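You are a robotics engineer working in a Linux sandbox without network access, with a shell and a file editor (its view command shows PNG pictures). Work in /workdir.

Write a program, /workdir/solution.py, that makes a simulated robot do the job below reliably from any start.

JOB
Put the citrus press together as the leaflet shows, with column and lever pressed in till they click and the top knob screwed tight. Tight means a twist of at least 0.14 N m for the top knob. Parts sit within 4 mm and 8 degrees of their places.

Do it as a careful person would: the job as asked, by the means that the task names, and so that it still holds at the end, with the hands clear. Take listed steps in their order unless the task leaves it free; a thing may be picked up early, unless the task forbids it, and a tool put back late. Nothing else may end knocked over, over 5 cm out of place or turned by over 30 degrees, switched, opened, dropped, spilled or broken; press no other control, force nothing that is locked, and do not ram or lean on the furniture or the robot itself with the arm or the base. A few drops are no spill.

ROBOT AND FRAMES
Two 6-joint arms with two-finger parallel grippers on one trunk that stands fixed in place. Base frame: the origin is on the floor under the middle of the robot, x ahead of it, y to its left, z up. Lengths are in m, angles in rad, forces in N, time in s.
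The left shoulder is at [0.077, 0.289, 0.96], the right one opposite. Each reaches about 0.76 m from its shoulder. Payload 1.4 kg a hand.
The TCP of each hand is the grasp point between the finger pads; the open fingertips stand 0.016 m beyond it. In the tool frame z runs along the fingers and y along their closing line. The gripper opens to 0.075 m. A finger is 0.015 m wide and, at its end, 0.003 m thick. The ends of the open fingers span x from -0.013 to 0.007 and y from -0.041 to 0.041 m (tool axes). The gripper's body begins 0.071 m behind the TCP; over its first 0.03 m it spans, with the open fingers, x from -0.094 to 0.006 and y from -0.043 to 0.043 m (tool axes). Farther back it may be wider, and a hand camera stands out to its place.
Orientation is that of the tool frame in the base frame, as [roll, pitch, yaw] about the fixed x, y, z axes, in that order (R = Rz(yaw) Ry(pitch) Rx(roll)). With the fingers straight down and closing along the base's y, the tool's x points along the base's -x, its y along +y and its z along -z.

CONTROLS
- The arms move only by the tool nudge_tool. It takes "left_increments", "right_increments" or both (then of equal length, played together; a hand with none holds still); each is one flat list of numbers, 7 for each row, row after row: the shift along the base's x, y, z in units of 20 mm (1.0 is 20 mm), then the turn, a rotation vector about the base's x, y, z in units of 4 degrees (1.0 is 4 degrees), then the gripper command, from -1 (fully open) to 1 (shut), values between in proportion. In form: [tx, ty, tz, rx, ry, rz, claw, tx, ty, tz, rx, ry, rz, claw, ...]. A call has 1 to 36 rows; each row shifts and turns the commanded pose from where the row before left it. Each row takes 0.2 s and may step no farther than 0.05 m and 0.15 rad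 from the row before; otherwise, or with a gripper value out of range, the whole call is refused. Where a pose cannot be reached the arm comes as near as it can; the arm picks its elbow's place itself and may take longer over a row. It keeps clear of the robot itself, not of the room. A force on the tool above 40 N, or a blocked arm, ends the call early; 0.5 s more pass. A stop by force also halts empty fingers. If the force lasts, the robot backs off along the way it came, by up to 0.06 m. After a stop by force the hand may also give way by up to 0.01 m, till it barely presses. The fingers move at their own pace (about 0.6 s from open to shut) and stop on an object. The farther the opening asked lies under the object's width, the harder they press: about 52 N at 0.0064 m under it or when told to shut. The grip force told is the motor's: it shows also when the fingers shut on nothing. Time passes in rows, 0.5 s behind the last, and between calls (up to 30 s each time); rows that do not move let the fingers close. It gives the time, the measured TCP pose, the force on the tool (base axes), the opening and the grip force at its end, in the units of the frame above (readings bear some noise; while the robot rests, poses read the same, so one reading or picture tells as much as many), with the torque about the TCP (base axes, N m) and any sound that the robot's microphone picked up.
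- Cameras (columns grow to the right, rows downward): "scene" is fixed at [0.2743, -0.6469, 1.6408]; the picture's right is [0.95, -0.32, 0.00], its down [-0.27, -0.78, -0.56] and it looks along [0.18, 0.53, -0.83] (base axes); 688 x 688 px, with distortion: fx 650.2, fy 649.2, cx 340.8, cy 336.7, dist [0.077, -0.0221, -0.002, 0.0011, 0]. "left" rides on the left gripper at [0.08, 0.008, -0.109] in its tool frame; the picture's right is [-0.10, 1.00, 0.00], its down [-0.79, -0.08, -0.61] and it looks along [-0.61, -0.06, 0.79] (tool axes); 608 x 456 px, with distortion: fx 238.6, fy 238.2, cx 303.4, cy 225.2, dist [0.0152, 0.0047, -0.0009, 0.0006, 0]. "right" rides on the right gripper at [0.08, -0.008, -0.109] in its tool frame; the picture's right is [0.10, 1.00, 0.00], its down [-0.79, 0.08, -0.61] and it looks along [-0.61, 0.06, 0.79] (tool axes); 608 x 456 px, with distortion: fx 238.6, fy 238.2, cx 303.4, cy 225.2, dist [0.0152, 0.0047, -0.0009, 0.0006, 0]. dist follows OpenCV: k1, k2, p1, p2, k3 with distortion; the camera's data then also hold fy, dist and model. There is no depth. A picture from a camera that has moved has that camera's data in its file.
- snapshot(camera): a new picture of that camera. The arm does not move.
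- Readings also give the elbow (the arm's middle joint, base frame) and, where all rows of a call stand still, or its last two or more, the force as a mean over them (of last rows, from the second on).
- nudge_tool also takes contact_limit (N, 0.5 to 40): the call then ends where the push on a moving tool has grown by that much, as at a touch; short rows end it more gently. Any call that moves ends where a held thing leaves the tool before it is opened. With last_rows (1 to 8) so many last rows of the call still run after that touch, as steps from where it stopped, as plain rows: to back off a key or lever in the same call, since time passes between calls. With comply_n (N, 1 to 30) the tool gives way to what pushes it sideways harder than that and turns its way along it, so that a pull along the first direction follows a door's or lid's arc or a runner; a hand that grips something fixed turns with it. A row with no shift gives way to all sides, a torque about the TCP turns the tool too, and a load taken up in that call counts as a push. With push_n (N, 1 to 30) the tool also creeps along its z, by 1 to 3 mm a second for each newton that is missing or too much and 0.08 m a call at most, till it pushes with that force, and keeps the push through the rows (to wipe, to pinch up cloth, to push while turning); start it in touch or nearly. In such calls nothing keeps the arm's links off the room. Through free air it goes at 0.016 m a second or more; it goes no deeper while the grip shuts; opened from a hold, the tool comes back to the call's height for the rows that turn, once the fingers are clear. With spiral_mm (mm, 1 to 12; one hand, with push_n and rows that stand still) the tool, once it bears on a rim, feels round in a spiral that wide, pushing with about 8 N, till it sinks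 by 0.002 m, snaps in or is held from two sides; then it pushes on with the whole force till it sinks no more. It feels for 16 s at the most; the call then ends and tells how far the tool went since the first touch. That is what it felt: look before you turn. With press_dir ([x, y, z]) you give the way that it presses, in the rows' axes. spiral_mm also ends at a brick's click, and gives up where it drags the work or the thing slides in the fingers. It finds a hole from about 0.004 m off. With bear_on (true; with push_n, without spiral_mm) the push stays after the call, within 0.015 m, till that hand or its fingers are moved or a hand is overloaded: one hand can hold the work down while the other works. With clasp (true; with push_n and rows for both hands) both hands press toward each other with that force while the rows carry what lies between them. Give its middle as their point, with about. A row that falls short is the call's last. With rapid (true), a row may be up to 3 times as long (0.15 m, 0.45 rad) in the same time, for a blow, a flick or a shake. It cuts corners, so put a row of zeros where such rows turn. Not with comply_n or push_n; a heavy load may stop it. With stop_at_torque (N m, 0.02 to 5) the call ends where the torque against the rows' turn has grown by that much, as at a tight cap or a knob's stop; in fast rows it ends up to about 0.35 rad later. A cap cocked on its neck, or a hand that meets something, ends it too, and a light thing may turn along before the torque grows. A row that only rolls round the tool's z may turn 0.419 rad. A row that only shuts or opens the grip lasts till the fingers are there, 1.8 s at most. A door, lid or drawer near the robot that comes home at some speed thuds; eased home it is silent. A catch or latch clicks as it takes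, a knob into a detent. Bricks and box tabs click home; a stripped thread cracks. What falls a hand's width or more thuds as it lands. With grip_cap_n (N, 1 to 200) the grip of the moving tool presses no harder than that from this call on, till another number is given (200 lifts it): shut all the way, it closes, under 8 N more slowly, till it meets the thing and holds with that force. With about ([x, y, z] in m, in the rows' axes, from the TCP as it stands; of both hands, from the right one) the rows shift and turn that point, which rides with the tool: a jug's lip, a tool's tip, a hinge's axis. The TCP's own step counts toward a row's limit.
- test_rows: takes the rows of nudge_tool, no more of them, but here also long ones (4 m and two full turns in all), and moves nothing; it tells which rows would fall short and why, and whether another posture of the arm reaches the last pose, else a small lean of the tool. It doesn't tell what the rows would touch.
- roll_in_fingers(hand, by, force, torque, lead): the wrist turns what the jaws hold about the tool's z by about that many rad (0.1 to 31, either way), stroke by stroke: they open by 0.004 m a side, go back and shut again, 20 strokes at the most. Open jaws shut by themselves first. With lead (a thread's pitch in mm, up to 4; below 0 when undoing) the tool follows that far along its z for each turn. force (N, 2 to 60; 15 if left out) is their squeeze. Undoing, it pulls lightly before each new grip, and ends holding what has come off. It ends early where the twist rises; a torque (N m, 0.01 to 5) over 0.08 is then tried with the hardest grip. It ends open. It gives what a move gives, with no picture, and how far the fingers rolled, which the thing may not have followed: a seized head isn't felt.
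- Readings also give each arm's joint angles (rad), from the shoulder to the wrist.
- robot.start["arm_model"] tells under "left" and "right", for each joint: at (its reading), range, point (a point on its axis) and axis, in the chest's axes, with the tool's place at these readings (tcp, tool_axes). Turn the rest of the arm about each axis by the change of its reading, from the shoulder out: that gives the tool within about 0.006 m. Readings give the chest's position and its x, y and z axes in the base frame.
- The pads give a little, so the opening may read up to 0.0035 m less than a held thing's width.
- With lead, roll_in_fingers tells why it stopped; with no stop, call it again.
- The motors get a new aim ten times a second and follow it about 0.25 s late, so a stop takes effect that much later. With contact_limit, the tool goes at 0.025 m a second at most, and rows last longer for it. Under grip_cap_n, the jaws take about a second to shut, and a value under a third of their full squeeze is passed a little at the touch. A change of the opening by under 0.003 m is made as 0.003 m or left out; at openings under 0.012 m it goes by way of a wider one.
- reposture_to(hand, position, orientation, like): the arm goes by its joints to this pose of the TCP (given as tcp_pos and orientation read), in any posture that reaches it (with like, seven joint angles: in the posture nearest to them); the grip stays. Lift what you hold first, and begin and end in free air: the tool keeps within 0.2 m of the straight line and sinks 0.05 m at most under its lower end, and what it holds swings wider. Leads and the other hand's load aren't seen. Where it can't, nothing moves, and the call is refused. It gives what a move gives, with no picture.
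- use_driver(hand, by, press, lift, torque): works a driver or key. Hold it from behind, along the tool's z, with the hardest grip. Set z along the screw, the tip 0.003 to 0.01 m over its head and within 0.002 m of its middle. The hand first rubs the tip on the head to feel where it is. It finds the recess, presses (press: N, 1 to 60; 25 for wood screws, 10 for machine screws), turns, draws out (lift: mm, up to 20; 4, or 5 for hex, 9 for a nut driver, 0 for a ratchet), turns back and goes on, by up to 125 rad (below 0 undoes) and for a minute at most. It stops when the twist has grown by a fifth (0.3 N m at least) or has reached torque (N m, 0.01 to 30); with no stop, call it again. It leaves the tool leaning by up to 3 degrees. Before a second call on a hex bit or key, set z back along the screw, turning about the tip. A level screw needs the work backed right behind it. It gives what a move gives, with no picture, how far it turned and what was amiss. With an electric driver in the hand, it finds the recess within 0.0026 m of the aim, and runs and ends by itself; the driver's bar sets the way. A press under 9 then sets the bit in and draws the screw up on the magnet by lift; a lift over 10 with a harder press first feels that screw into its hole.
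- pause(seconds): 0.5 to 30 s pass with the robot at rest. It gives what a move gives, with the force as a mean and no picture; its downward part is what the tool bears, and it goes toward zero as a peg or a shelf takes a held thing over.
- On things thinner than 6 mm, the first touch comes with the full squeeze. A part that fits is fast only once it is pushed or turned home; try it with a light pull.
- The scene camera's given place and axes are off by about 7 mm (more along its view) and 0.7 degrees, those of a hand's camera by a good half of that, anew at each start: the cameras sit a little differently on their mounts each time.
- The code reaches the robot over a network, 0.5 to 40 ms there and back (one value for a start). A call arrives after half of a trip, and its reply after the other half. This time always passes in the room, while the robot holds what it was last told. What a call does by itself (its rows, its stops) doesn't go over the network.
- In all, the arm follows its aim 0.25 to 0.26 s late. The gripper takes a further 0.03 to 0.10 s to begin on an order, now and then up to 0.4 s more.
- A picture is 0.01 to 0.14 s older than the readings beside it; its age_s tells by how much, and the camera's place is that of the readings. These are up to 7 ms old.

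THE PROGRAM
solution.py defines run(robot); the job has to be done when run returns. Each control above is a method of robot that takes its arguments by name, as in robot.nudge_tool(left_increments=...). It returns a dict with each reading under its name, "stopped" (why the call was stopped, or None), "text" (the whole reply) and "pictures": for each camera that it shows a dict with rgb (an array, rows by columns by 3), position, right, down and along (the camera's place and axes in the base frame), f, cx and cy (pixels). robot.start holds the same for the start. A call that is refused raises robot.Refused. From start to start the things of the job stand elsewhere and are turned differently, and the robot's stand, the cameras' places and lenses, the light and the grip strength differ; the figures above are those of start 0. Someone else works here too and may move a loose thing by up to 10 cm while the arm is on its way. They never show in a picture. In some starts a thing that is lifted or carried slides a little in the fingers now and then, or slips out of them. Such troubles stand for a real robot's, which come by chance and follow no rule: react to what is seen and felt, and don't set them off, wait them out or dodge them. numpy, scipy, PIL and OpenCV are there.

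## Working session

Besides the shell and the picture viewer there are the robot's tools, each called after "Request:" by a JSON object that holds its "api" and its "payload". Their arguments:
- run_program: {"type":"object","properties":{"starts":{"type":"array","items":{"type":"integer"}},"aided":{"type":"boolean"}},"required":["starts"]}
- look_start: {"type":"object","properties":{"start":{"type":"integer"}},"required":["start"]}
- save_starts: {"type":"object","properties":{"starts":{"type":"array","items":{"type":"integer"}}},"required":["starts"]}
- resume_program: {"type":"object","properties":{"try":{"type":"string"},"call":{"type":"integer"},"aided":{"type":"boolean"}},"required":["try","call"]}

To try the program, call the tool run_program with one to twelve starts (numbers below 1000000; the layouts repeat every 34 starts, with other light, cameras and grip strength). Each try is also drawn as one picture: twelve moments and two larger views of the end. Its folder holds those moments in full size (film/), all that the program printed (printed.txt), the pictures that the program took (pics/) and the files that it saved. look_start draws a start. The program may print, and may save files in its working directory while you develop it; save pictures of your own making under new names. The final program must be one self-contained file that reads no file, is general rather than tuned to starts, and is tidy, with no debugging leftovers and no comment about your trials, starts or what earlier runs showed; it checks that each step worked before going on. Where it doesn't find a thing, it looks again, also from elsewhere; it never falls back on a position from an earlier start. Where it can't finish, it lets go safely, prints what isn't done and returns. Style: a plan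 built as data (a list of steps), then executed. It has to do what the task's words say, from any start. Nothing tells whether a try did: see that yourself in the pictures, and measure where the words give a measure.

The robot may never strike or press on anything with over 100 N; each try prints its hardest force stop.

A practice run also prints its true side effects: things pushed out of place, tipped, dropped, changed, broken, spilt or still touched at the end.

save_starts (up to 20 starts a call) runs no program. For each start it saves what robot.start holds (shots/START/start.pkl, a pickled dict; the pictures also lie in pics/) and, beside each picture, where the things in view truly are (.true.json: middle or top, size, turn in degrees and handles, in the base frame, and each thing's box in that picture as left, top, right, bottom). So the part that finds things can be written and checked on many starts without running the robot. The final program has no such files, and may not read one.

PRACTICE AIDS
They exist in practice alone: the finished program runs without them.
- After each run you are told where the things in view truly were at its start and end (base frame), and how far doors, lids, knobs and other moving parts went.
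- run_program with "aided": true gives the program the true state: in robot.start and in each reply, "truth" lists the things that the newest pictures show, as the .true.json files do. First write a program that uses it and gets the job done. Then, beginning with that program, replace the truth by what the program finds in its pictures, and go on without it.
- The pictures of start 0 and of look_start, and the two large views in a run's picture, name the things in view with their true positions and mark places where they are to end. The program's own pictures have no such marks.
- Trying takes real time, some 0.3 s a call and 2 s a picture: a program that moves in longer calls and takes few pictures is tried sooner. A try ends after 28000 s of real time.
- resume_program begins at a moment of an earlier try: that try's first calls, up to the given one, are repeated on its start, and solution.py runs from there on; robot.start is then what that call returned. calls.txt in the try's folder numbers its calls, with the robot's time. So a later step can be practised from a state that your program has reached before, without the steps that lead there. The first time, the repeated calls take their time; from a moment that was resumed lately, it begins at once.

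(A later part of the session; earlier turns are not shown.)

```bash
cd /workdir && for s in 1035 83 15 49; do echo "=== $s"; sed -E 's/  +/ /g' runs/063_start$s/log.txt | awk '/calibrate|CHECKPOINT draw_near|CHECKPOINT survey/{p=1} p' | grep -v " look " | cut -c1-175 | head -60; done
```

```text
=== 1035
 90.7 CHECKPOINT survey base 35
 92.0 CHECKPOINT draw_near base 37
 92.0 SHOVE right
 127.4 sure lever part moved [11.4 -2.2 -0.5 -0.1 -0. -0.4] tool moved [-2.6 0.1 -0.3 -0.3 0.2 0.2] elbow 0.673 at [ 790.6 -279.7 748.1]
 127.4 SNAG out of reach
 140.6 admit lever [ 760.3 -345.3 750.9] up [1. 0. 0.] cpu 0.0 calls 0
 140.6 search done cpu 2.0 calls 0
 140.6 SHOVE right
 170.7 sure lever part moved [ 7.7 -4.6 -1.4 -1. 0.3 -1.4] tool moved [-1. 0.8 1.9 0.2 -0.1 0.1] elbow 0.731 at [ 794.1 -284.3 749.1]
 170.7 SNAG out of reach
 190.1 admit lever [ 760.8 -345.4 750.9] up [1. 0. 0.] cpu 0.0 calls 0
 190.1 search done cpu 2.1 calls 0
 190.1 SHOVE right
 218.1 sure lever part moved [ 5.1 -0.6 -0.5 -0.4 -0.4 -0.1] tool moved [-3.2 1.3 1.9 -0.1 -1.3 0.5] elbow 0.655 at [ 794.2 -281.3 749.5]
 218.1 SNAG out of reach
 235.5 admit lever [ 763.9 -347.7 750.9] up [1. 0. 0.] cpu 0.0 calls 0
 235.5 search done cpu 2.0 calls 0
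 235.5 SHOVE None
 256.8 CHECKPOINT bring_near lever 78
 260.8 END cpu 125 wall 401 calls 79 MB 327
=== 83
 91.9 CHECKPOINT survey base 36
 93.2 CHECKPOINT draw_near base 38
 93.2 SHOVE right
 124.5 sure lever part moved [11.2 -3.2 -1.7 -1.2 -0.1 -2.3] tool moved [-2.2 1. 1.3 0. 0.1 0.5] elbow 0.757 at [ 791.3 -282.9 747.3]
 124.5 SNAG out of reach
 141.1 admit lever [ 762.2 -349. 750.9] up [1. 0. 0.] cpu 0.0 calls 0
 141.1 search done cpu 1.8 calls 0
 141.1 SHOVE right
 170.9 sure lever part moved [ 7.6 -0.4 -1.3 -1.1 0.9 -1.6] tool moved [-1.3 0.1 1.2 0.2 -0.1 0.1] elbow 0.708 at [ 795.7 -283. 749.3]
 170.9 SNAG out of reach
 190.6 admit lever [ 762.5 -349. 750.9] up [1. 0. 0.] cpu 0.0 calls 0
 190.6 search done cpu 2.1 calls 0
 190.6 SHOVE right
 220.1 sure lever part moved [-2.8 1.3 -1.5 0.7 1.7 -0.4] tool moved [ 1.7 -0.6 3.5 -0.1 -0.1 0.2] elbow 0.687 at [ 797. -281.7 749.2]
 221.8 settle True [ 0.2 0.6 0.7 0.1 0.4 -0.1] bias [0. 0. 0. 0. 0. 0.] cpu 0.0 calls 0
 241.0 admit lever [ 734.2 -372.1 750.9] up [1. 0. 0.] cpu 0.0 calls 0
 241.0 search done cpu 2.0 calls 0
 241.0 SHOVE right
 266.7 sure lever part moved [ 0.6 -1.4 -0.5 -0. 0.1 0.1] tool moved [-1.5 1.3 1.3 -0.3 -1.1 0.4] elbow 0.795 at [ 762.7 -307.7 749.6]
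 270.7 settle False [ 1.1 -0.2 2.4 0. -0.6 -0.1] bias [0.2 2.2 7.5 3.6 0.7 0.2] cpu 0.0 calls 3
 289.0 admit lever [ 714. -363. 750.9] up [1. 0. 0.] cpu 0.0 calls 0
 289.0 search done cpu 2.0 calls 0
 289.0 by_table lever right cost 11.5 cpu 2.1 calls 0
 289.0 best lever right skew -48 cost 11.5 final False w 10 at [-0. 8. 62.] pick (75, 55) place (75, 55) [ 482.2 -172.5] cpu 8.4 calls 0
 314.7 sure lever part moved [ 7.2 0.9 0.1 0. 0.9 -0.7] tool moved [-3.5 2.2 -0.2 0.1 -0.6 0.5] elbow 0.569 at [ 741. -293.1 750.8]
 320.5 settle False [-10.9 1.1 -23.1 0.6 3.6 -0.2] bias [-0.5 11.1 13.4 11.5 -1.2 0.7] cpu 0.0 calls 3
 320.5 sure lever part moved [ 34.2 -11.2 -0.2 1.8 -1. 4.9] tool moved [-0.7 0.3 0.7 0.1 -0.5 0.2] elbow 0.412 at [ 775.2 -304.3 750.6]
 320.5 SNAG out of reach
 340.7 admit lever [ 765.4 -382.8 750.9] up [1. 0. 0.] cpu 0.0 calls 0
 340.7 search done cpu 2.4 calls 0
 340.7 SHOVE None
 361.4 CHECKPOINT bring_near lever 117
 366.2 END cpu 162 wall 488 calls 118 MB 327
=== 15
 90.9 CHECKPOINT survey base 36
 92.5 CHECKPOINT draw_near base 38
 92.5 SHOVE right
 123.6 sure lever part moved [ 9.4 -1.3 -0.3 -0.1 -0.2 0.2] tool moved [-2.9 1.4 0.5 -0.4 -1.2 0.3] elbow 0.697 at [ 798.5 -288.8 750.6]
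 123.6 SNAG out of reach
 140.6 admit lever [ 762.2 -354. 750.9] up [1. 0. 0.] cpu 0.0 calls 0
 140.6 search done cpu 2.2 calls 0
 140.6 SHOVE right
 170.9 sure lever part moved [ 9.3 -1.6 -1.3 -0.8 0.5 -0.8] tool moved [-1. 0.5 -0.2 -0.4 -0.5 0.3] elbow 0.715 at [ 796.3 -288.1 748.9]
 170.9 SNAG out of reach
 190.8 admit lever [ 762.6 -353.8 750.9] up [1. 0. 0.] cpu 0.0 calls 0
 190.8 search done cpu 2.8 calls 0
 190.8 SHOVE right
 220.5 sure lever part moved [-3.2 3.3 -1.2 0.8 0.8 0.7] tool moved [ 1. -0.7 3.1 -0.1 -0.1 -0.1] elbow 0.669 at [ 795.7 -285.2 749. ]
 224.4 settle True [-0.3 -0.1 0.9 -0.2 -0.5 -0. ] bias [-0.8 6.1 12.6 -1.4 1.5 -1.6] cpu 0.0 calls 3
 246.3 admit lever [ 734.4 -372.5 750.9] up [1. 0. 0.] cpu 0.0 calls 0
 246.3 search done cpu 2.7 calls 0
 246.3 SHOVE right
 276.3 sure lever part moved [ 2.4 -4.7 -2.3 -1. 0.5 -2.5] tool moved [ 0.3 1.1 0.9 -0.4 -0.1 0.6] elbow 0.685 at [ 763.8 -307.9 748. ]
 280.6 settle False [-1.7 -0.4 1.6 -0. -0.1 0. ] bias [ 0.2 -2.3 8.9 -1.8 -0.4 -0.1] cpu 0.0 calls 3
 299.5 admit lever [ 711.8 -361.8 750.9] up [1. 0. 0.] cpu 0.0 calls 0
 299.5 search done cpu 2.1 calls 0
 299.5 by_table lever right cost 10.9 cpu 2.1 calls 0
 299.5 best lever right skew -48 cost 10.9 final False w 22 at [ 0. -8. 87.5] pick (72, 50) place (69, 50) [ 474.2 -200. ] cpu 8.2 calls 0
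 324.8 sure lever part moved [14.3 -3.7 -0.1 -0.4 0.2 -0.5] tool moved [-2.2 0.3 -0.1 -0. -0.3 0.9] elbow 0.503 at [ 749.3 -297.4 750.4]
 324.8 SNAG out of reach
 338.2 admit lever [ 711.4 -362.1 750.9] up [1. 0. 0.] cpu 0.0 calls 0
 338.2 search done cpu 2.5 calls 0
 338.2 by_table lever right cost 11.2 cpu 2.0 calls 0
 338.2 best lever right skew -48 cost 11.2 final False w 10 at [-0. 8. 62.] pick (72, 55) place (69, 55) [ 474.2 -200. ] cpu 8.2 calls 0
 363.6 sure lever part moved [ 5.5 -1.2 -0.7 0.2 1.6 -0.9] tool moved [-1.3 0.9 0.1 -0.1 -0.3 0.5] elbow 0.692 at [ 739.3 -295.7 749.6]
 368.1 settle True [ 1.7 0.1 2.8 -0.1 -0.8 0. ] bias [ -1.2 -10.2 22. -15.4 -0.9 -0.3] cpu 0.0 calls 3
 368.1 sure lever part moved [12.5 -1. 1.3 -0.1 -2.3 0.4] tool moved [-1.1 0.1 0.4 0.4 -0.1 0.6] elbow 0.580 at [ 751.8 -296.6 750.9]
 372.9 settle False [ 1.4 -0.2 5.6 -0. -0.5 -0. ] bias [ 0.4 -10.4 17.3 -12.1 -0.4 0.7] cpu 0.0 calls 3
 372.9 SNAG the fingers do not get round the lever
 392.1 admit lever [ 666.3 -362.3 750.9] up [1. 0. 0.] cpu 0.0 calls 0
 392.1 search done cpu 2.4 calls 0
 392.1 by_table lever right cost 9.7 cpu 1.9 calls 0
 392.1 best lever right skew -48 cost 9.7 final False w 10 at [ 0. -8. 58.] pick (80, 45) place (69, 45) [ 474.2 -200. ] cpu 6.9 calls 0
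 408.5 sure lever part moved [-1. -0.7 -0.4 -0.1 -0.2 -0.2] tool moved [-3.8 1.6 1.6 0.1 -0. -0.1] elbow 0.733 at [ 679.9 -292.8 750.2]
 410.7 settle True [-0.4 -1.1 -1.3 -0. 0.4 0.1] bias [-1.1 1.3 0.8 1.8 -0.7 0.6] cpu 0.0 calls 1
 410.7 sure lever part moved [ 0.6 -0. 0. -0.1 -0.4 -0.1] tool moved [-0.9 0.2 0.4 0. -0. 0. ] elbow 0.704 at [ 680.5 -292.8 750.2]
 412.8 settle True [ 0.5 0.2 -0.5 -0.1 0. -0. ] bias [-0.5 -1.7 4.6 -4.5 -0.7 0.2] cpu 0.0 calls 1
 416.2 take lever opening 9.0 inhand [ 0.4 -0.8 1. -1.1 -0.5 -0.8] F [ 0.6 -0.5 -2.8] dz 12.0 cpu 1.8 calls 13
 416.2 by_table lever right cost 4.0 cpu 3.3 calls 0
 416.2 best lever right skew 0 cost 4.0 final False w 10 at [ 0.4 -8.8 59. ] pick (32, 45) place (70, 46) [ 474.2 -200. ] cpu 3.3 calls 0
 427.1 settle True [-0.4 0.4 -0.7 -0.1 0. 0. ] bias [ 0. 1.4 1.8 -2.4 -0.3 1.2] cpu 0.0 calls 1
 432.6 CHECKPOINT bring_near lever 160
 437.1 END cpu 180 wall 575 calls 161 MB 323
=== 49
 89.5 CHECKPOINT survey base 35
 90.9 CHECKPOINT draw_near base 37
 90.9 SHOVE right
 120.2 sure lever part moved [ 8.5 -3.6 -0.5 -0.6 -0.8 -0.5] tool moved [-1.3 0.7 0.1 0. 0.1 0.4] elbow 0.803 at [ 793. -287.6 746.6]
 125.5 settle False [ 2.4 0.1 7. -0.2 -1.4 -0.1] bias [ 0.6 0.5 11. 4.4 -0.2 1.7] cpu 0.0 calls 3
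 140.6 admit lever [ 756. -350.2 750.9] up [1. 0. 0.] cpu 0.0 calls 0
 140.6 search done cpu 4.0 calls 0
 140.6 SHOVE right
 172.7 sure lever part moved [ 3.7 1.2 -1.3 -0.2 -0.9 0.3] tool moved [-0.2 -0.2 1.4 0.1 -0.1 -0. ] elbow 0.747 at [ 791.9 -285.9 749.5]
 177.4 settle False [ 1.3 0.3 4.3 0.1 -0.8 -0.1] bias [ 0.3 2. 4.4 8.3 1.6 -0.2] cpu 0.0 calls 3
 198.9 admit lever [ 741.8 -344.2 750.9] up [1. 0. 0.] cpu 0.0 calls 0
 198.9 search done cpu 3.6 calls 0
 198.9 SHOVE right
 228.4 sure lever part moved [ 8.1 -5.3 -0.9 -0.9 1.1 -1.3] tool moved [-1.2 0.6 0.2 0.1 0. 0.4] elbow 0.747 at [ 776.4 -282. 749.8]
 233.4 settle False [ 2. -1.2 2.8 -0.3 -1.2 -0.1] bias [ 0.8 11.4 8.7 12. 1.6 1. ] cpu 0.0 calls 3
 252.8 admit lever [ 728.5 -338. 750.9] up [1. 0. 0.] cpu 0.0 calls 0
 252.8 search done cpu 4.9 calls 0
 252.8 SHOVE right
 281.5 sure lever part moved [ 1. 0.7 -0.4 -0.9 -0.5 -1. ] tool moved [ 0. -0.2 0.3 -0. 0. 0.1] elbow 0.868 at [ 761.4 -273.8 749.6]
 283.2 settle True [ 0.6 0.4 0.4 -0. 0.4 0.2] bias [0. 0. 0. 0. 0. 0.] cpu 0.0 calls 0
 304.6 admit lever [ 700.8 -325.3 750.9] up [1. 0. 0.] cpu 0.0 calls 0
 304.6 search done cpu 3.8 calls 0
 309.9 CHECKPOINT bring_near lever 106
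 314.7 END cpu 141 wall 445 calls 107 MB 338
```

```bash
cd /workdir && cat dev/lib.py | head -60; ls runs/063_start1035 runs/063_start1035/o | head -70 | tr '\n' ' '; cat dev/t47.py
```

```text
import sys,glob,pickle
sys.path.insert(0,'/workdir/dev')
for f in sorted(glob.glob('/workdir/src/*.py')): exec(compile(open(f).read(),f,'exec'))
_vi=View.__init__
def _v(s,c,p): _vi(s,c,p); s.rgb=np.asarray(p['rgb'],np.uint8)
View.__init__=_v
def log(*a): print(*a)
np.set_printoptions(precision=2,suppress=True,linewidth=170)
def draw(view,items,sc=2,crop=None):
    im=cv2.resize(view.rgb[...,::-1].astype(np.uint8),None,fx=sc,fy=sc,interpolation=cv2.INTER_CUBIC)
    for u,col in items:
        for p in u: cv2.circle(im,tuple(np.round(((p+0.5)*sc-0.5)*4).astype(int)),2,col,-1,cv2.LINE_AA,2)
    if crop is not None:
        x0,y0,x1,y1=[int(c*sc) for c in crop]; im=np.pad(im,((900,900),(900,900),(0,0)))[y0+900:y1+900,x0+900:x1+900]
    return np.ascontiguousarray(im)
def sheet(ims,cols,name='/workdir/v/a.png'):
    H=max(i.shape[0] for i in ims); W=max(i.shape[1] for i in ims)
    ims=[np.pad(i,((0,H-i.shape[0]),(0,W-i.shape[1]),(0,0))) for i in ims]
    while len(ims)%cols: ims.append(ims[0]*0)
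    cv2.imwrite(name,np.vstack([np.hstack(ims[i:i+cols]) for i in range(0,len(ims),cols)]))
def label(im,s): cv2.putText(im,str(s),(3,14),0,0.5,(0,255,0),1); return im
import json,time,hashlib,os
import cadm
NAME={k:(v if v!='ring' else 'ring arm') for k,v in cadm.NAME.items()}
def layout(s):
    T={}
    for f in glob.glob(f'/workdir/shots/{s}/pics/*.true.json'):
        for t in json.load(open(f))['things']:
            if t['name'] in NAME: T[NAME[t['name']]]=cadm.truepose(t)
    T.setdefault('leaflet',pickle.load(open('/workdir/dev/leaf.pkl','rb'))[s])
    return T
def cached():
    key=open('/workdir/dev/gkey').read().strip(); f=f'/workdir/dev/gr_{key}.pkl'
    if not os.path.exists(f): pickle.dump({n:p.grasps for n,p in PARTS.items() if p.pinches},open(f,'wb'))
    for n,g in pickle.load(open(f,'rb')).items(): PARTS[n].__dict__['grasps']=g
def azt(T): 
    z=T[:3,2]; x=-T[:3,0]; y=T[:3,1]; out=np.cross(y,UP); return round(np.arctan2(out[1],out[0])/DEG),round(np.arctan2(z@unit(out),-z[2])/DEG)

def state(f):
    cam,rgb,focal,middle,lens,told,b,op,truth=pickle.load(open(f,'rb'))
    v=View(cam,dict(rgb=rgb,f=focal[0],fy=focal[1],cx=middle[0],cy=middle[1],dist=lens,position=told[:3,3],right=told[:3,0],down=told[:3,1],along=told[:3,2]))
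    B=Belief(); arms=b.pop('arms'); B.__dict__.update(b)
    for h in HANDS: B.arms[h].__dict__.update(arms[h])
    r=Rig.__new__(Rig); r.belief=B; r.reply={h+'_opening':op[h] for h in HANDS}; r.mask(v); return r,v,truth
def tw(A,B): t=twist_between(A,B); return np.r_[t[:3]*1e3,t[3:]/DEG]
runs/063_start1035: calls.txt cp_35.pkl cp_37.pkl cp_78.pkl film film.png find_50.pkl find_64.pkl find_77.pkl log.txt moves.txt o pics printed.txt solution.py  runs/063_start1035/o: 0023_left.jpg 0023_left.pkl 0025_left.jpg 0025_left.pkl 0027_left.jpg 0027_left.pkl 0029_left.jpg 0029_left.pkl 0032_right.jpg 0032_right.pkl 0034_right.jpg 0034_right.pkl 0036_scene.jpg 0036_scene.pkl 0042_right.jpg 0042_right.pkl 0054_right.jpg 0054_right.pkl 0068_right.jpg 0068_right.pkl from lib import *
rows={}
for d in sorted(glob.glob('/workdir/runs/0[456]*_start*')):
    if d.split('/')[-1][:3] not in sys.argv[1:]: continue
    cps=sorted(glob.glob(d+'/cp_*.pkl'),key=lambda f:int(f.split('_')[-1][:-4]))
    if not cps: continue
    _,b,_,_,more=pickle.load(open(cps[-1],'rb')); B=Belief(); arms=b.pop('arms'); B.__dict__.update(b)
    for h in HANDS: B.arms[h].__dict__.update(arms[h])
    out=[]
    for st in STEPS:
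        n=st.part
        if B.carrier.get(n) is None: continue
        rel=inv(B.pose('base'))@B.pose(n); c=PARTS[n].mesh.centre
        T=min(rel@PARTS[n].alike,key=lambda T:gap(T,PARTS[n].seat)[1]); off=(carry(T,c)-carry(PARTS[n].seat,c))*1e3; t=twist_between(PARTS[n].seat,T)[3:]/DEG
        rows.setdefault(n,[]).append(np.r_[off,t])
        if n in('cup','ring arm','funnel','strainer','head'): out.append('%s %4.1f,%4.1f'%(n[:3],off[0],off[1])+(' y%4.1f'%t[2] if PARTS[n].turns<5 else ''))
    print(d.split('/')[-1],' | '.join(out))
for n,r in rows.items():
    r=np.array(r); e=np.linalg.norm(r[:,:3],axis=1); print(n,len(r),'mean',r.mean(0),'sd',r.std(0),'worst',np.sort(e)[-3:])
```

```bash
cd /workdir && sed -n 15,60p runs/063_start1035/moves.txt | cut -c1-200; grep " look " runs/063_start1035/log.txt | cut -c1-200
```

```text
26 26 l 6 [-0.63   0.389  1.612  0.789 -0.398  0.838] dq [ 6.1  7.6  0.1 -3.2 -3.9  5.3] F [ 0.6 -0.4  0.8  0.1 -0.   0. ] op 75.0 
28 28 l 31 [-0.575  0.872  0.897  1.36   0.003 -1.652] dq [ 3.9  4.   6.8 -0.7  4.8 -4.7] F [ 2.2 -1.5  0.6 -0.   0.  -0. ] op 75.0 
30 30 l 19 [ 0.349 -0.459  1.902  1.402  0.004 -0.001] dq [ 3.1  4.3 -0.4  2.5 -6.2  4.6] F [ 1.8 -1.   2.6 -0.   0.1  0.1] op 75.0 
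31 31 r 14 [ 0.427  0.296  1.663  0.77   0.014 -0.049] dq [ 0.3  8.  -5.2 -3.1 -3.1 -0.3] F [-2.1 -2.  -1.2  0.  -0.  -0. ] op 75.0 
33 33 r 19 [ 0.19   0.749  1.2    1.435  0.505 -1.846] dq [-2.8  6.3  0.7  1.6  4.9 -9.1] F [ 0.3  0.5  0.3 -0.   0.  -0. ] op 75.0 
38 38 r 1 [ 0.189  0.754  1.2    1.436  0.508 -1.849] dq [-2.2  1.6  0.9  0.7  2.1 -6.3] F [-0.7 -1.3  0.2 -0.   0.  -0. ] op 0.0 
39 40 r 47 [-0.072  1.389  0.673  0.25  -0.287  1.764] dq [ 0.1  5.1 -6.3  2.5 -7.   3.6] F [10.7 -0.7 -2.2  0.   0.1 -0. ] op 0.0 
45 45 r 24 [-0.351 -0.453  1.895  1.403 -0.001 -0.001] dq [-2.  -1.9  7.4  0.9  5.8 -2.6] F [ 0.2  1.1  0.7 -0.  -0.   0. ] op 0.0 
47 47 r 16 [-0.077  0.7    1.187  0.675 -0.007 -0.024] dq [  2.2   6.9  -3.7 -14.8  -1.8   0.7] F [-2.8  0.5 -1.1  0.1  0.   0.1] op 0.0 
49 49 r 7 [ 0.119  0.885  0.827  0.928 -0.393  0.485] dq [ 4.  14.2 -2.8  8.3 -8.   9.6] F [4.  0.  2.3 0.  0.  0. ] op 0.0 
51 51 r 1 [ 0.119  0.886  0.832  0.927 -0.392  0.485] dq [ 3.  13.5 -8.1  8.8 -8.6  9.6] F [ 0.7  0.6  0.8 -0.   0.   0. ] op 0.0 
52 52 r 26 [-0.088  1.396  0.731  0.098  0.311 -1.772] dq [-1.3  6.  -4.7 -1.3  2.  -6.2] F [-2.9 -0.4  0.7 -0.   0.1 -0. ] op 0.0 
57 57 r 26 [-0.35  -0.451  1.898  1.397 -0.001  0.003] dq [-2.6 -3.9  3.8  6.5 -3.1  0.9] F [ 0.8 -0.3  0.2  0.  -0.   0. ] op 0.0 
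59 59 r 17 [-0.274  0.925  0.764  0.956  0.384 -0.531] dq [ 3.5 10.3  0.2  1.3  2.2 -3. ] F [ 7.7 -3.7  2.3  0.1  0.   0. ] op 0.0 
62 62 r 5 [-0.153  1.027  0.733  0.812  0.179 -0.245] dq [  3.6  15.4 -22.3   8.1  -5.2   3.8] F [ 3.7 -0.7  1.7  0.   0.   0. ] op 0.0 
65 65 r 1 [-0.152  1.029  0.732  0.812  0.181 -0.245] dq [  3.4  14.2 -21.8   7.4  -6.8   3.9] F [-0.3  1.5  0.  -0.  -0.   0. ] op 0.0 
66 66 r 20 [-0.085  1.429  0.654  0.135  0.308 -1.767] dq [  2.9  -2.1  21.3 -15.9   2.7  -9.3] F [ 2.6 -0.6 -0.1  0.   0.  -0. ] op 0.0 
71 71 r 26 [-0.354 -0.451  1.899  1.397 -0.001 -0.003] dq [ 1.1 -3.6  3.2  6.8 -3.8  6.4] F [ 1.6 -0.4  1.3 -0.  -0.  -0. ] op 0.0 
73 73 r 19 [ 0.002  1.058  0.652  0.853 -0.194  0.21 ] dq [  2.1   0.3  25.3 -14.2  -4.9   4.1] F [5.7 0.1 1.5 0.  0.1 0. ] op 0.0 
76 76 r 6 [ 0.026  0.759  1.132  0.72  -0.208  0.225] dq [  3.   -4.6 -48.4  15.6  -7.4   8.2] F [-5.1 -0.7 -3.5  0.  -0.   0.1] op 0.0 
79 79 r 17 [-0.345 -0.455  1.903  1.394 -0.003  0.005] dq [-7.6 -0.4 -0.8  9.6  7.8 -9. ] F [ 1.1  0.   1.2 -0.1  0.  -0. ] op 0.0 
  63.0  look 23 left lea:0.90/1.7 col:0.68/1.7 rin:0.77/1.8 cup:0.69/1.1 bas:0.69/0.4 spr:0.36/0.2 str:0.57/0.9 buf:0.69/0.1 spa:0.48/0.4
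  66.3  look 25 left rin:0.86/0.5 bas:0.78/1.1 lea:0.70/1.3 col:0.67/0.6 cup:0.68/0.9 spr:0.45/0.8 spa:0.64/1.1 str:0.61/0.5 lev:0.45/1.0
  68.7  look 27 left bas:0.79/2.0 lea:0.72/1.8 cup:0.67/1.3 spr:0.49/0.4 spa:0.71/0.6 str:0.67/0.7 fun:0.78/0.5 hea:0.58/0.5 kno:0.64/0.8 lev:0.59/0.4
  75.9  look 29 left lea:0.99/0.6 bas:0.76/2.2 cup:0.75/1.1 rin:0.85/0.8 col:0.62/0.5 spr:0.36/1.0 buf:0.71/0.3
  84.1  look 32 right lea:0.79/2.2 bas:0.61/0.9 fun:0.55/1.7 rin:0.81/1.1 col:0.54/0.4 cup:0.65/0.4 kno:0.55/0.6 lev:0.52/0.7 buf:0.68/0.0
  88.9  look 34 right bas:0.69/2.5 str:0.61/1.7 lea:0.72/1.2 spa:0.69/1.2 spr:0.34/0.3 cup:0.55/0.9 rin:0.66/1.1 col:0.43/0.3 buf:0.66/0.6
  90.7  look 36 scene lea:0.59/1.6 bas:0.75/0.3 hea:0.59/0.2 str:0.65/0.2 fun:0.67/0.4 spa:0.76/0.2 spr:0.51/0.2 col:0.69/0.5 kno:0.68/0.2 lev:0.60/0.3 cup:0.71/0.2
 127.4  look 42 right lev:0.35/4.3
 170.7  look 54 right lea!:0.72/5.6 lev:0.55/3.4
 218.1  look 68 right lea:0.74/5.2 lev:0.56/1.7
```

```bash
cd /workdir && rm dev/stop && echo "063_start83 117" > dev/cp && tail -3 runs/063_start83/calls.txt
```

```text
116 340.7 s snapshot
117 361.4 s pause
118 366.2 s nudge_tool
```

Request:
{"api": "resume_program", "payload": {"try": "063_start83", "call": 117}}

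```text
start 83: the program ran to its end; ended at 1767 s after 725 calls; force stops 0; side effects: none; picture: runs/064_start83/film.png
truly, at the start (base frame, m): press base middle [0.53, -0.07, 0.762], turned -90.0 degrees; juice cup middle [0.308, 0.001, 0.766], turned -142.0 degrees; square spacer middle [0.377, -0.139, 0.76], turned -77.0 degrees; ring arm middle [0.463, 0.104, 0.753], turned -98.0 degrees; juice funnel middle [0.528, -0.243, 0.761], turned -84.0 degrees; strainer cone middle [0.37, -0.252, 0.76], turned 81.0 degrees; return spring middle [0.359, -0.08, 0.764], turned 81.0 degrees; press head middle [0.523, -0.425, 0.762], turned 4.0 degrees; rubber buffer middle [0.52, 0.228, 0.748], turned 17.0 degrees; square column middle [0.34, 0.192, 0.75], turned 89.0 degrees; top knob middle [0.608, -0.236, 0.752], turned 173.0 degrees; press lever middle [0.753, -0.355, 0.751], turned 159.0 degrees
truly, at the end (base frame, m): press base middle [0.534, -0.06, 0.762], turned -83.0 degrees; juice cup middle [0.51, -0.062, 0.784], turned -126.0 degrees; square spacer middle [0.589, -0.053, 0.805], turned -82.0 degrees; ring arm middle [0.538, -0.059, 0.838], turned -83.0 degrees; juice funnel middle [0.509, -0.061, 0.837], turned -78.0 degrees; strainer cone middle [0.508, -0.06, 0.866], turned 87.0 degrees; return spring middle [0.589, -0.053, 0.876], turned 67.0 degrees; press head middle [0.544, -0.066, 0.922], turned -83.0 degrees; rubber buffer middle [0.589, -0.053, 0.953], turned -83.0 degrees; square column middle [0.589, -0.053, 0.866], turned 7.0 degrees; top knob middle [0.589, -0.053, 0.974], turned 158.0 degrees; press lever middle [0.592, -0.091, 0.983], turned -67.0 degrees
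head: no free way
lever: out of reach
lever: out of reach
lever: out of reach
```

```bash
cd /workdir; sed -E 's/  +/ /g' runs/064_start83/log.txt | grep -v " look " | grep -E "=====|SNAG|SHOVE|best|admit|REPLY|DONE" | cut -c1-170 | head -90
```

```text
 361.4 ===== column
 361.4 best column left skew 0 cost 1.0 final True w 20 at [ -0. 17. 112.] pick (-91, -35) place (0, 55) [592.6 -65. ] cpu 0.5 calls 0
 380.8 best column left skew 0 cost 0.1 final True w 20 at [ -0. 15.3 112.1] pick (-91, -34) place (0, 56) [592.6 -65.1] cpu 0.0 calls 0
 412.9 REPLY 151 {'heard': 'snap'}
 419.4 DONE column off [ 0.2 -0.1 0.4 -0.2 0.3 -0.7]
 421.1 ===== cup
 421.1 best cup left skew 0 cost 0.3 final True w 56 at [ 0. -4. 38.] pick (-53, 40) place (-45, 40) [512.6 -65.6] cpu 1.7 calls 0
 441.8 best cup left skew 0 cost 0.0 final True w 56 at [-0.1 -8. 37.5] pick (-53, 40) place (-45, 40) [512.6 -65.6] cpu 0.0 calls 0
 460.6 DONE cup off [-0. 0.8 0.1 -0.3 0.7 0.2]
 462.8 ===== spacer
 462.8 best spacer right skew 0 cost 1.6 final True w 30 at [ 0. -17.5 40. ] pick (13, 60) place (0, 60) [592.8 -65. ] cpu 0.2 calls 0
 479.2 best spacer right skew 0 cost 0.2 final True w 30 at [ -0. -19.4 41. ] pick (14, 60) place (1, 58) [587.5 -66. ] cpu 0.0 calls 0
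 515.7 DONE spacer off [-1.3 0.2 -0.7 -0.2 2.1 0.3]
 517.6 ===== ring arm
 517.6 best ring arm right skew 0 cost 2.3 final True w 38 at [ 0. -20. 25.] pick (-7, 55) place (1, 55) [591.9 -65. ] cpu 0.7 calls 0
 535.4 best ring arm right skew 0 cost 0.5 final True w 38 at [ 0.1 -19.8 24.1] pick (-7, 55) place (1, 55) [592.2 -65. ] cpu 0.0 calls 0
 563.9 DONE ring arm off [ 1. 0.1 1.2 -0. -2.3 0. ]
 565.6 ===== funnel
 565.6 best funnel right skew 0 cost 1.6 final True w 2 at [38.9 -6. 50. ] pick (11, 45) place (30, 47) [513.4 -65.6] cpu 0.2 calls 0
 583.6 best funnel right skew 0 cost 0.5 final True w 2 at [38.2 -5.5 49.7] pick (10, 44) place (4, 48) [513.6 -65.7] cpu 0.1 calls 0
 605.0 DONE funnel off [ 1.4 0. -0.1 0.4 -0. 0.7]
 607.0 ===== strainer
 607.0 best strainer right skew 0 cost 2.2 final True w 49 at [ 0. -4. 26.] pick (14, 35) place (16, 35) [514.7 -65.7] cpu 2.4 calls 0
 625.9 best strainer right skew 0 cost 0.8 final True w 49 at [ 0.1 -4.4 26.1] pick (15, 35) place (16, 35) [514.6 -65.7] cpu 0.1 calls 0
 654.3 DONE strainer off [-1.8 -1.2 0.2 0.3 -1.6 0.3]
 656.3 ===== spring
 656.3 best spring right skew 0 cost 0.5 final True w 36 at [ 0. -8. 38.2] pick (40, 55) place (16, 55) [592.5 -65. ] cpu 1.2 calls 0
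 675.6 best spring right skew 0 cost 0.1 final True w 36 at [ -0.2 -10.5 39.3] pick (39, 55) place (16, 53) [592.5 -65. ] cpu 0.0 calls 0
 738.7 DONE spring off [ 1.2 -0.1 2.2 0.2 -1. -0.6]
 740.7 ===== head
 740.7 best head right skew 0 cost 2.2 final True w 16 at [ 0. -45. 28.] pick (84, 40) place (1, 40) [592.5 -65. ] cpu 0.3 calls 0
 748.5 SNAG no free way
 786.2 admit head [ 486.9 -427.6 762.5] up [0. 0. 1.] cpu 0.0 calls 0
 786.2 best head right skew 0 cost 2.9 final True w 16 at [ 0. -39. 28.] pick (84, 40) place (1, 40) [592.4 -64.9] cpu 0.3 calls 0
 807.2 best head right skew 0 cost 0.6 final True w 16 at [ 0.1 -39.5 27.7] pick (84, 40) place (0, 40) [592.4 -65. ] cpu 0.0 calls 0
 842.0 DONE head off [ 0.7 -0.1 -0.6 -0.2 -1.3 -0.2]
 844.0 ===== buffer
 844.0 best buffer left skew 0 cost 5.5 final False w 34 at [-0. 5.5 26.5] pick (17, 5) place (-47, 5) [344.9 -55.1] cpu 2.1 calls 0
 863.2 best buffer left skew 0 cost 4.0 final False w 34 at [ 0.1 7.3 24.7] pick (18, 4) place (-47, 5) [344.9 -55.1] cpu 0.6 calls 0
 877.9 best buffer right skew 0 cost 2.9 final True w 34 at [ 0. -8.5 18.5] pick (42, 50) place (1, 50) [592.4 -65. ] cpu 0.2 calls 0
 895.1 best buffer right skew 0 cost 0.8 final True w 34 at [ 0.1 -0.9 18.5] pick (43, 51) place (0, 54) [592.4 -65. ] cpu 0.0 calls 0
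 987.5 DONE buffer off [ 0. 0.2 0.6 0.1 -1. 0.8]
 989.2 ===== knob
 989.2 best knob right skew 0 cost 1.1 final True w 36 at [-0. 8. 27.] pick (15, 50) place (16, 50) [592.3 -65. ] cpu 0.5 calls 0
1011.8 best knob right skew 0 cost 0.0 final True w 36 at [-0. 8.1 26.1] pick (15, 49) place (16, 49) [592.3 -65. ] cpu 0.0 calls 0
1426.2 DONE knob off [ 0.3 -0. -0.3 -0.4 -0.7 6.6]
1427.2 ===== lever
1427.2 SHOVE right
1452.7 SNAG out of reach
1470.0 admit lever [ 764.8 -382.8 750.9] up [1. 0. 0.] cpu 0.0 calls 0
1470.0 SHOVE right
1522.2 admit lever [ 737.2 -397.2 750.9] up [1. 0. 0.] cpu 0.0 calls 0
1522.2 SHOVE right
1567.8 admit lever [ 716.4 -382.8 750.9] up [1. 0. 0.] cpu 0.0 calls 0
1567.8 SHOVE right
1609.6 admit lever [ 693.5 -370.6 750.9] up [1. 0. 0.] cpu 0.0 calls 0
1609.6 best lever right skew -48 cost 9.2 final False w 10 at [-0. 8. 62.] pick (79, 49) place (68, 50) [344.7 133.4] cpu 6.0 calls 0
1627.1 SNAG out of reach
1629.5 REPLY 773 {'stopped': 'stopped in row 11 (right hand): the arm was blocked; the commanded pose is now the measured one'}
1651.4 admit lever [ 694.1 -370.4 750.9] up [1. 0. 0.] cpu 0.0 calls 0
1651.4 best lever right skew -48 cost 8.8 final False w 22 at [-0. 8. 87.5] pick (79, 49) place (68, 50) [344.7 133.4] cpu 6.2 calls 0
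1676.4 SNAG out of reach
1679.0 best lever right skew 0 cost 3.1 final False w 22 at [-0. 7.5 80.3] pick (31, 50) place (68, 50) [344.7 133.4] cpu 4.4 calls 0
1705.2 best lever left skew 0 cost 1.4 final True w 22 at [ -0. 12. 114.5] pick (-111, 1) place (-50, 91) [ 592.2 -102.5] cpu 1.9 calls 0
1724.9 best lever left skew 0 cost 0.0 final True w 22 at [ 0.1 15.3 112.6] pick (-112, 0) place (-42, 89) [602.1 -84.3] cpu 0.0 calls 0
1749.8 REPLY 834 {'heard': 'snap'}
1755.8 DONE lever off [ 0.1 -0.3 -0.7 -0.4 -0.4 0.7]
```

View /workdir/runs/064_start83/film.png

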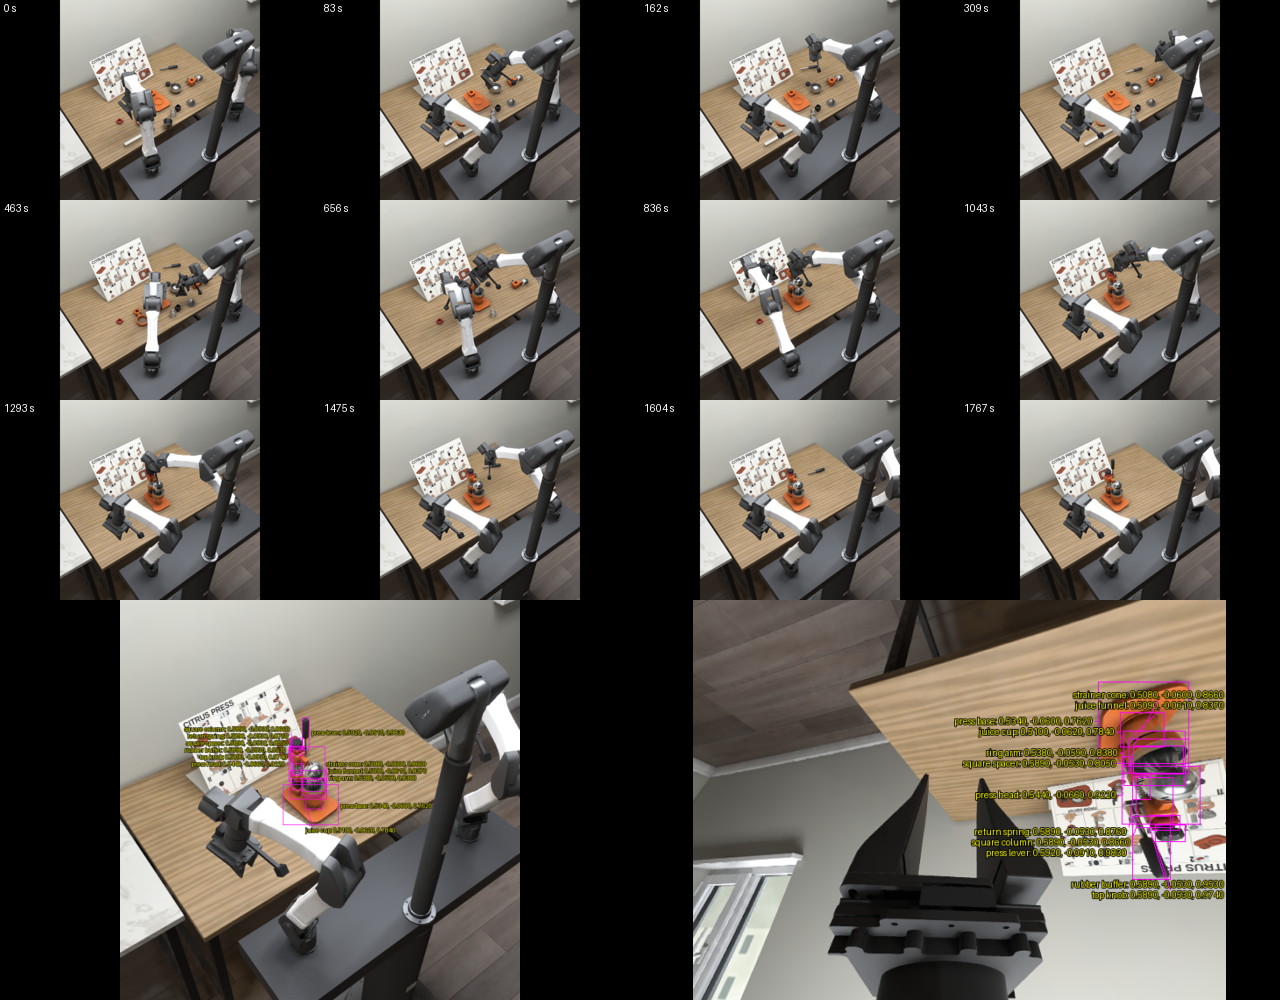

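```bash
cd /workdir && sed -E 's/  +/ /g' runs/064_start83/log.txt | awk '$1>1600 && $1<1730' | cut -c1-210; awk '$1>=765 && $1<=812' runs/064_start83/moves.txt | cut -c1-190
```

```text
1609.6 admit lever [ 693.5 -370.6 750.9] up [1. 0. 0.] cpu 0.0 calls 0
1609.6 search done cpu 2.3 calls 0
1609.6 by_table lever right cost 9.2 cpu 1.4 calls 0
1609.6 best lever right skew -48 cost 9.2 final False w 10 at [-0. 8. 62.] pick (79, 49) place (68, 50) [344.7 133.4] cpu 6.0 calls 0
1627.1 look 770 right lea:0.85/3.0 bas:0.72/3.1 lev:0.62/3.0 hea:0.53/3.3 rin:0.74/0.7 spr:0.48/0.5 col!:0.29/0.2 spa:0.64/0.4
1627.1 sure lever part moved [24.3 -4.8 0. -0.5 -3.6 -1.2] tool moved [-1.1 0.3 -2. -0. 0.2 0.4] elbow 0.445 at [ 730.9 -306.1 750.2]
1627.1 SNAG out of reach
1629.5 REPLY 773 {'stopped': 'stopped in row 11 (right hand): the arm was blocked; the commanded pose is now the measured one'}
1651.4 admit lever [ 694.1 -370.4 750.9] up [1. 0. 0.] cpu 0.0 calls 0
1651.4 search done cpu 3.0 calls 0
1651.4 look 783 scene lea:0.86/0.6 bas:0.69/0.3 hea:0.58/0.2 rin:0.61/0.1 fun:0.62/0.4 str:0.55/0.1 spr:0.48/0.1 kno:0.54/0.2 buf:0.72/0.2 lev:0.63/0.5
1651.4 by_table lever right cost 8.8 cpu 1.5 calls 0
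1651.4 best lever right skew -48 cost 8.8 final False w 22 at [-0. 8. 87.5] pick (79, 49) place (68, 50) [344.7 133.4] cpu 6.2 calls 0
1668.3 look 787 right lea!:0.71/6.6 lev:0.72/3.7 bas!:0.70/6.0 hea:0.56/2.0 rin!:0.29/0.9 spr:0.60/0.8
1668.3 sure lever part moved [ 7.4 -4.4 -0.5 -0.7 -1.4 -0.4] tool moved [-2. 1.3 -0.9 -0.2 -0.1 0.6] elbow 0.534 at [ 716.7 -305. 749.6]
1672.2 settle False [-1.5 -0.8 -6.5 0.4 0.9 -0.2] bias [-0.4 4.3 -3. 7. -1.3 1.4] cpu 0.0 calls 3
1672.2 look 792 right lea:0.53/4.4 lev:0.63/4.3 bas:0.79/1.0 hea:0.65/2.6 rin:0.80/0.4 spr:0.46/0.2
1672.2 sure lever part moved [ 1.5 0.3 -0.4 0.6 0.2 0.6] tool moved [-0.4 0.3 3.5 0.2 -0.4 0.7] elbow 0.438 at [ 718.2 -304.8 749.3]
1674.7 settle True [-0.2 1.3 -0.3 0.1 -0. 0.1] bias [ 0.1 6.5 -3.4 7.5 -2. 0.4] cpu 0.0 calls 1
1676.4 look 796 right lea:0.68/2.3 bas:0.53/1.6 hea:0.33/1.6 rin:0.37/0.2 spr:0.45/1.0 col!:0.02/0.2 lev:0.37/1.8 spa!:0.24/0.4
1676.4 SNAG out of reach
1679.0 look 799 scene lea:0.88/0.8 bas:0.67/1.0 hea:0.59/0.3 rin:0.62/0.3 fun:0.67/0.6 str:0.56/0.1 spr:0.50/0.1 kno:0.58/0.1 buf:0.77/0.2 lev!:0.25/1.2
1679.0 by_table lever right cost 3.1 cpu 4.4 calls 0
1679.0 best lever right skew 0 cost 3.1 final False w 22 at [-0. 7.5 80.3] pick (31, 50) place (68, 50) [344.7 133.4] cpu 4.4 calls 0
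1698.4 look 802 right lea:0.79/3.4 lev:0.37/5.0
1700.9 settle True [-0.1 -0.4 -0.1 -0.2 -0.1 -0. ] bias [-0.5 1.3 1. -1.8 -1.2 -2.8] cpu 0.0 calls 1
1705.2 look 809 right lea:0.79/0.4 lev:0.49/1.9
1705.2 best lever left skew 0 cost 1.4 final True w 22 at [ -0. 12. 114.5] pick (-111, 1) place (-50, 91) [ 592.2 -102.5] cpu 1.9 calls 0
1719.5 look 813 left bas:0.81/2.4 lev:0.74/1.7
1719.5 sure lever part moved [ 2.8 1.3 -0.1 0.2 0.2 -0.2] tool moved [-0.2 -0.2 -0. -0.1 0. 0.1] elbow 1.695 at [347.9 136.5 750.5]
1721.0 settle True [ 1. 0.8 1. -0.1 0. -0. ] bias [0. 0. 0. 0. 0. 0.] cpu 0.0 calls 0
1721.0 look 815 left bas:0.85/0.9 lev:0.72/2.3
1721.0 sure lever part moved [1.3 1.3 0.1 0.3 0.1 0. ] tool moved [-0. -0. 0.2 -0.1 0. -0. ] elbow 1.719 at [349.2 137.7 750.6]
1722.4 settle True [-1.1 -0.5 0.5 -0. 0.2 -0.2] bias [0. 0. 0. 0. 0. 0.] cpu 0.0 calls 0
1724.9 look 819 left bas:0.74/3.2 lev:0.68/2.2
1724.9 take lever opening 21.4 inhand [ 0.1 3.3 -1.9 1.8 -0.8 -0. ] F [ 0.2 2.1 -3. ] dz 6.2 cpu 1.1 calls 10
1724.9 best lever left skew 0 cost 0.0 final True w 22 at [ 0.1 15.3 112.6] pick (-112, 0) place (-42, 89) [602.1 -84.3] cpu 0.0 calls 0
765 765 r 6 [-0.027  0.579  1.373  0.632 -0.214  0.236] dq [ 0.6  5.5 -7.   5.8  0.7  4.9] F [-9.7  1.2 -1.6  0.  -0.1 -0.1] op 0.0 
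767 767 r 1 [-0.027  0.583  1.364  0.639 -0.213  0.238] dq [ 0.6  1.4  2.2 -1.2 -0.6  3. ] F [ 4.2  0.7  1.2  0.   0.1 -0.1] op 74.6 
768 768 r 12 [-0.191  1.384  0.459  0.708  0.523 -0.54 ] dq [ -2.4 -10.2  20.6 -15.9   2.8  -5.7] F [ 7.2 -0.8 -1.7 -0.   0.1 -0. ] op 74.6 
773 774 r 4 [-0.234  1.113  0.922  0.628  0.553 -0.578] dq [  -5.2   20.  -129.7   54.1    4.7   -7.7] F [-4.   1.  -2.1  0.1  0.  -0. ] op 74.6 stopped in row 11 (right hand): the arm was b
775 775 r 20 [-0.349 -0.452  1.897  1.397  0.001  0.003] dq [-3.5 -3.3  4.5  7.2 -5.   0. ] F [ 1.   0.3  1.3 -0.  -0.1 -0. ] op 74.6 
777 777 r 16 [-0.123  0.941  0.553  1.227 -0.011 -0.022] dq [  4.   -0.6  34.7 -26.9  -4.4  -0.4] F [ 5.4 -1.2  2.9  0.   0.1  0. ] op 74.6 
780 780 r 7 [-0.062  1.073  0.778  0.72  -0.186  0.199] dq [  3.    9.6 -14.    7.5  -6.3   2.6] F [-2.7  0.9  0.  -0.   0.   0.1] op 74.6 
784 784 r 1 [-0.061  1.073  0.777  0.72  -0.187  0.199] dq [  2.4   9.1 -12.7   7.5  -5.7   2.2] F [-1.6 -0.1 -0.6  0.   0.   0. ] op 74.6 
785 785 r 12 [-0.225  1.338  0.534  0.638  0.526 -0.571] dq [-2.7 13.9 -9.7 19.2  7.8 -5.9] F [ 3.4 -1.4  0.6  0.   0.  -0. ] op 74.6 
788 788 r 3 [-0.227  1.386  0.552  0.593  0.504 -0.577] dq [ -0.8  19.5 -44.3  21.4  -8.2  -2.2] F [-0.1 -0.4  0.1  0.   0.1 -0. ] op 74.6 
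789 789 r 1 [-0.225  1.454  0.441  0.673  0.5   -0.575] dq [  0.3 -32.6  28.2 -29.5  -6.1  -1.5] F [ 7.5 -2.  -1.4  0.   0.1  0. ] op 74.6 
790 790 r 1 [-0.223  1.371  0.504  0.596  0.499 -0.578] dq [ -2.2  28.4 -26.9  29.5  -4.6  -0.7] F [-10.3   2.8   1.9  -0.   -0.1   0. ] op 74.6 
791 791 r 1 [-0.227  1.445  0.438  0.663  0.502 -0.576] dq [ -0.8 -21.7  38.8 -18.7  -5.3   1.4] F [-5.8  1.   1.7 -0.   0.1 -0. ] op 74.6 
793 793 r 2 [-0.227  1.49   0.438  0.598  0.505 -0.572] dq [  0.1  16.4 -11.2   7.2  -0.5   2.7] F [ 7.8 -1.6 -2.4  0.   0.1  0.1] op 74.6 
794 794 r 1 [-0.225  1.487  0.454  0.589  0.508 -0.574] dq [ -0.7  18.9 -22.2  17.8  -3.1  -3.3] F [-7.5  2.   3.3  0.  -0.  -0.1] op 74.6 
795 795 r 1 [-0.226  1.519  0.399  0.622  0.508 -0.578] dq [  0.8 -12.5  32.5 -15.2  -3.2   0.8] F [ 7.  -1.9 -0.6  0.   0.  -0. ] op 21.1 
800 801 r 42 [ 0.847  0.54   2.195 -0.323  0.24  -0.219] dq [  1.3   0.3  -1.2 -11.5  -2.1   0. ] F [-0.3 -1.4  0.2 -0.   0.   0. ] op 21.4 
803 803 r 4 [ 0.808  0.726  2.368 -0.904  0.352 -0.184] dq [ -3.6   2.7   0.8 -19.4   4.5  -2.2] F [ 0.9  0.3  2.1 -0.   0.   0.1] op 21.4 
804 804 r 1 [ 0.808  0.739  2.37  -0.916  0.346 -0.191] dq [ -3.7   3.4  -0.9 -21.5  -0.8  -3.8] F [-1.2  0.1 -1.   0.1  0.1  0. ] op 21.4 
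805 805 r 3 [ 0.807  0.775  2.36  -0.968  0.35  -0.19 ] dq [-2.4  9.3 -4.5 -3.  -0.5 -0.4] F [ 0.3 -1.   2.5  0.  -0.  -0. ] op 21.4 
806 806 r 1 [ 0.806  0.775  2.36  -0.968  0.35  -0.19 ] dq [-2.6  6.7 -0.6 -3.3 -1.3 -1.4] F [-0.8 -0.2  1.7  0.   0.  -0. ] op 21.4 
807 807 r 1 [ 0.806  0.775  2.36  -0.971  0.351 -0.19 ] dq [-2.5  7.4 -0.6 -1.  -1.7 -1.1] F [-0.8 -0.1 -0.3  0.  -0.1  0. ] op 36.2 
808 808 r 4 [ 0.804  0.53   2.38  -0.745  0.352 -0.191] dq [-2.6 -9.2  9.9 -0.3  3.6 -3.8] F [ 0.4  0.3 -1.1  0.  -0.1 -0. ] op 36.2 
810 810 r 23 [-0.348 -0.45   1.903  1.399 -0.001  0.004] dq [-4.6 -3.8 -3.7  3.4 -4.9 -3.4] F [ 0.3  0.4 -0.9  0.  -0.  -0. ] op 36.2 
811 811 l 1 [ 0.348 -0.449  1.905  1.4    0.006 -0.004] dq [ 0.  0.  0. -0.  0.  0.] F [ 0.6  0.3  0.8 -0.   0.  -0. ] op 39.5 
812 812 l 27 [-0.948  0.605  1.695  0.871 -0.049  1.024] dq [-3.4  6.5 -2.5 -5.6 -1.7 -0. ] F [-0.8  1.6  1.2  0.1  0.   0. ] op 39.5 
```

```bash
cd /workdir && python - <<'E'
import cv2,numpy as np
fs=['runs/063_start1035/o/0042_right.jpg','runs/063_start1035/o/0054_right.jpg','runs/064_start83/o/0770_right.jpg','runs/064_start83/o/0802_right.jpg']
ims=[cv2.resize(cv2.imread(f),None,fx=0.75,fy=0.75,interpolation=cv2.INTER_AREA) for f in fs]
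cv2.imwrite('v/a.png',np.vstack([np.hstack(ims[:2]),np.hstack(ims[2:])]))
E
```

```text
(no output)
```

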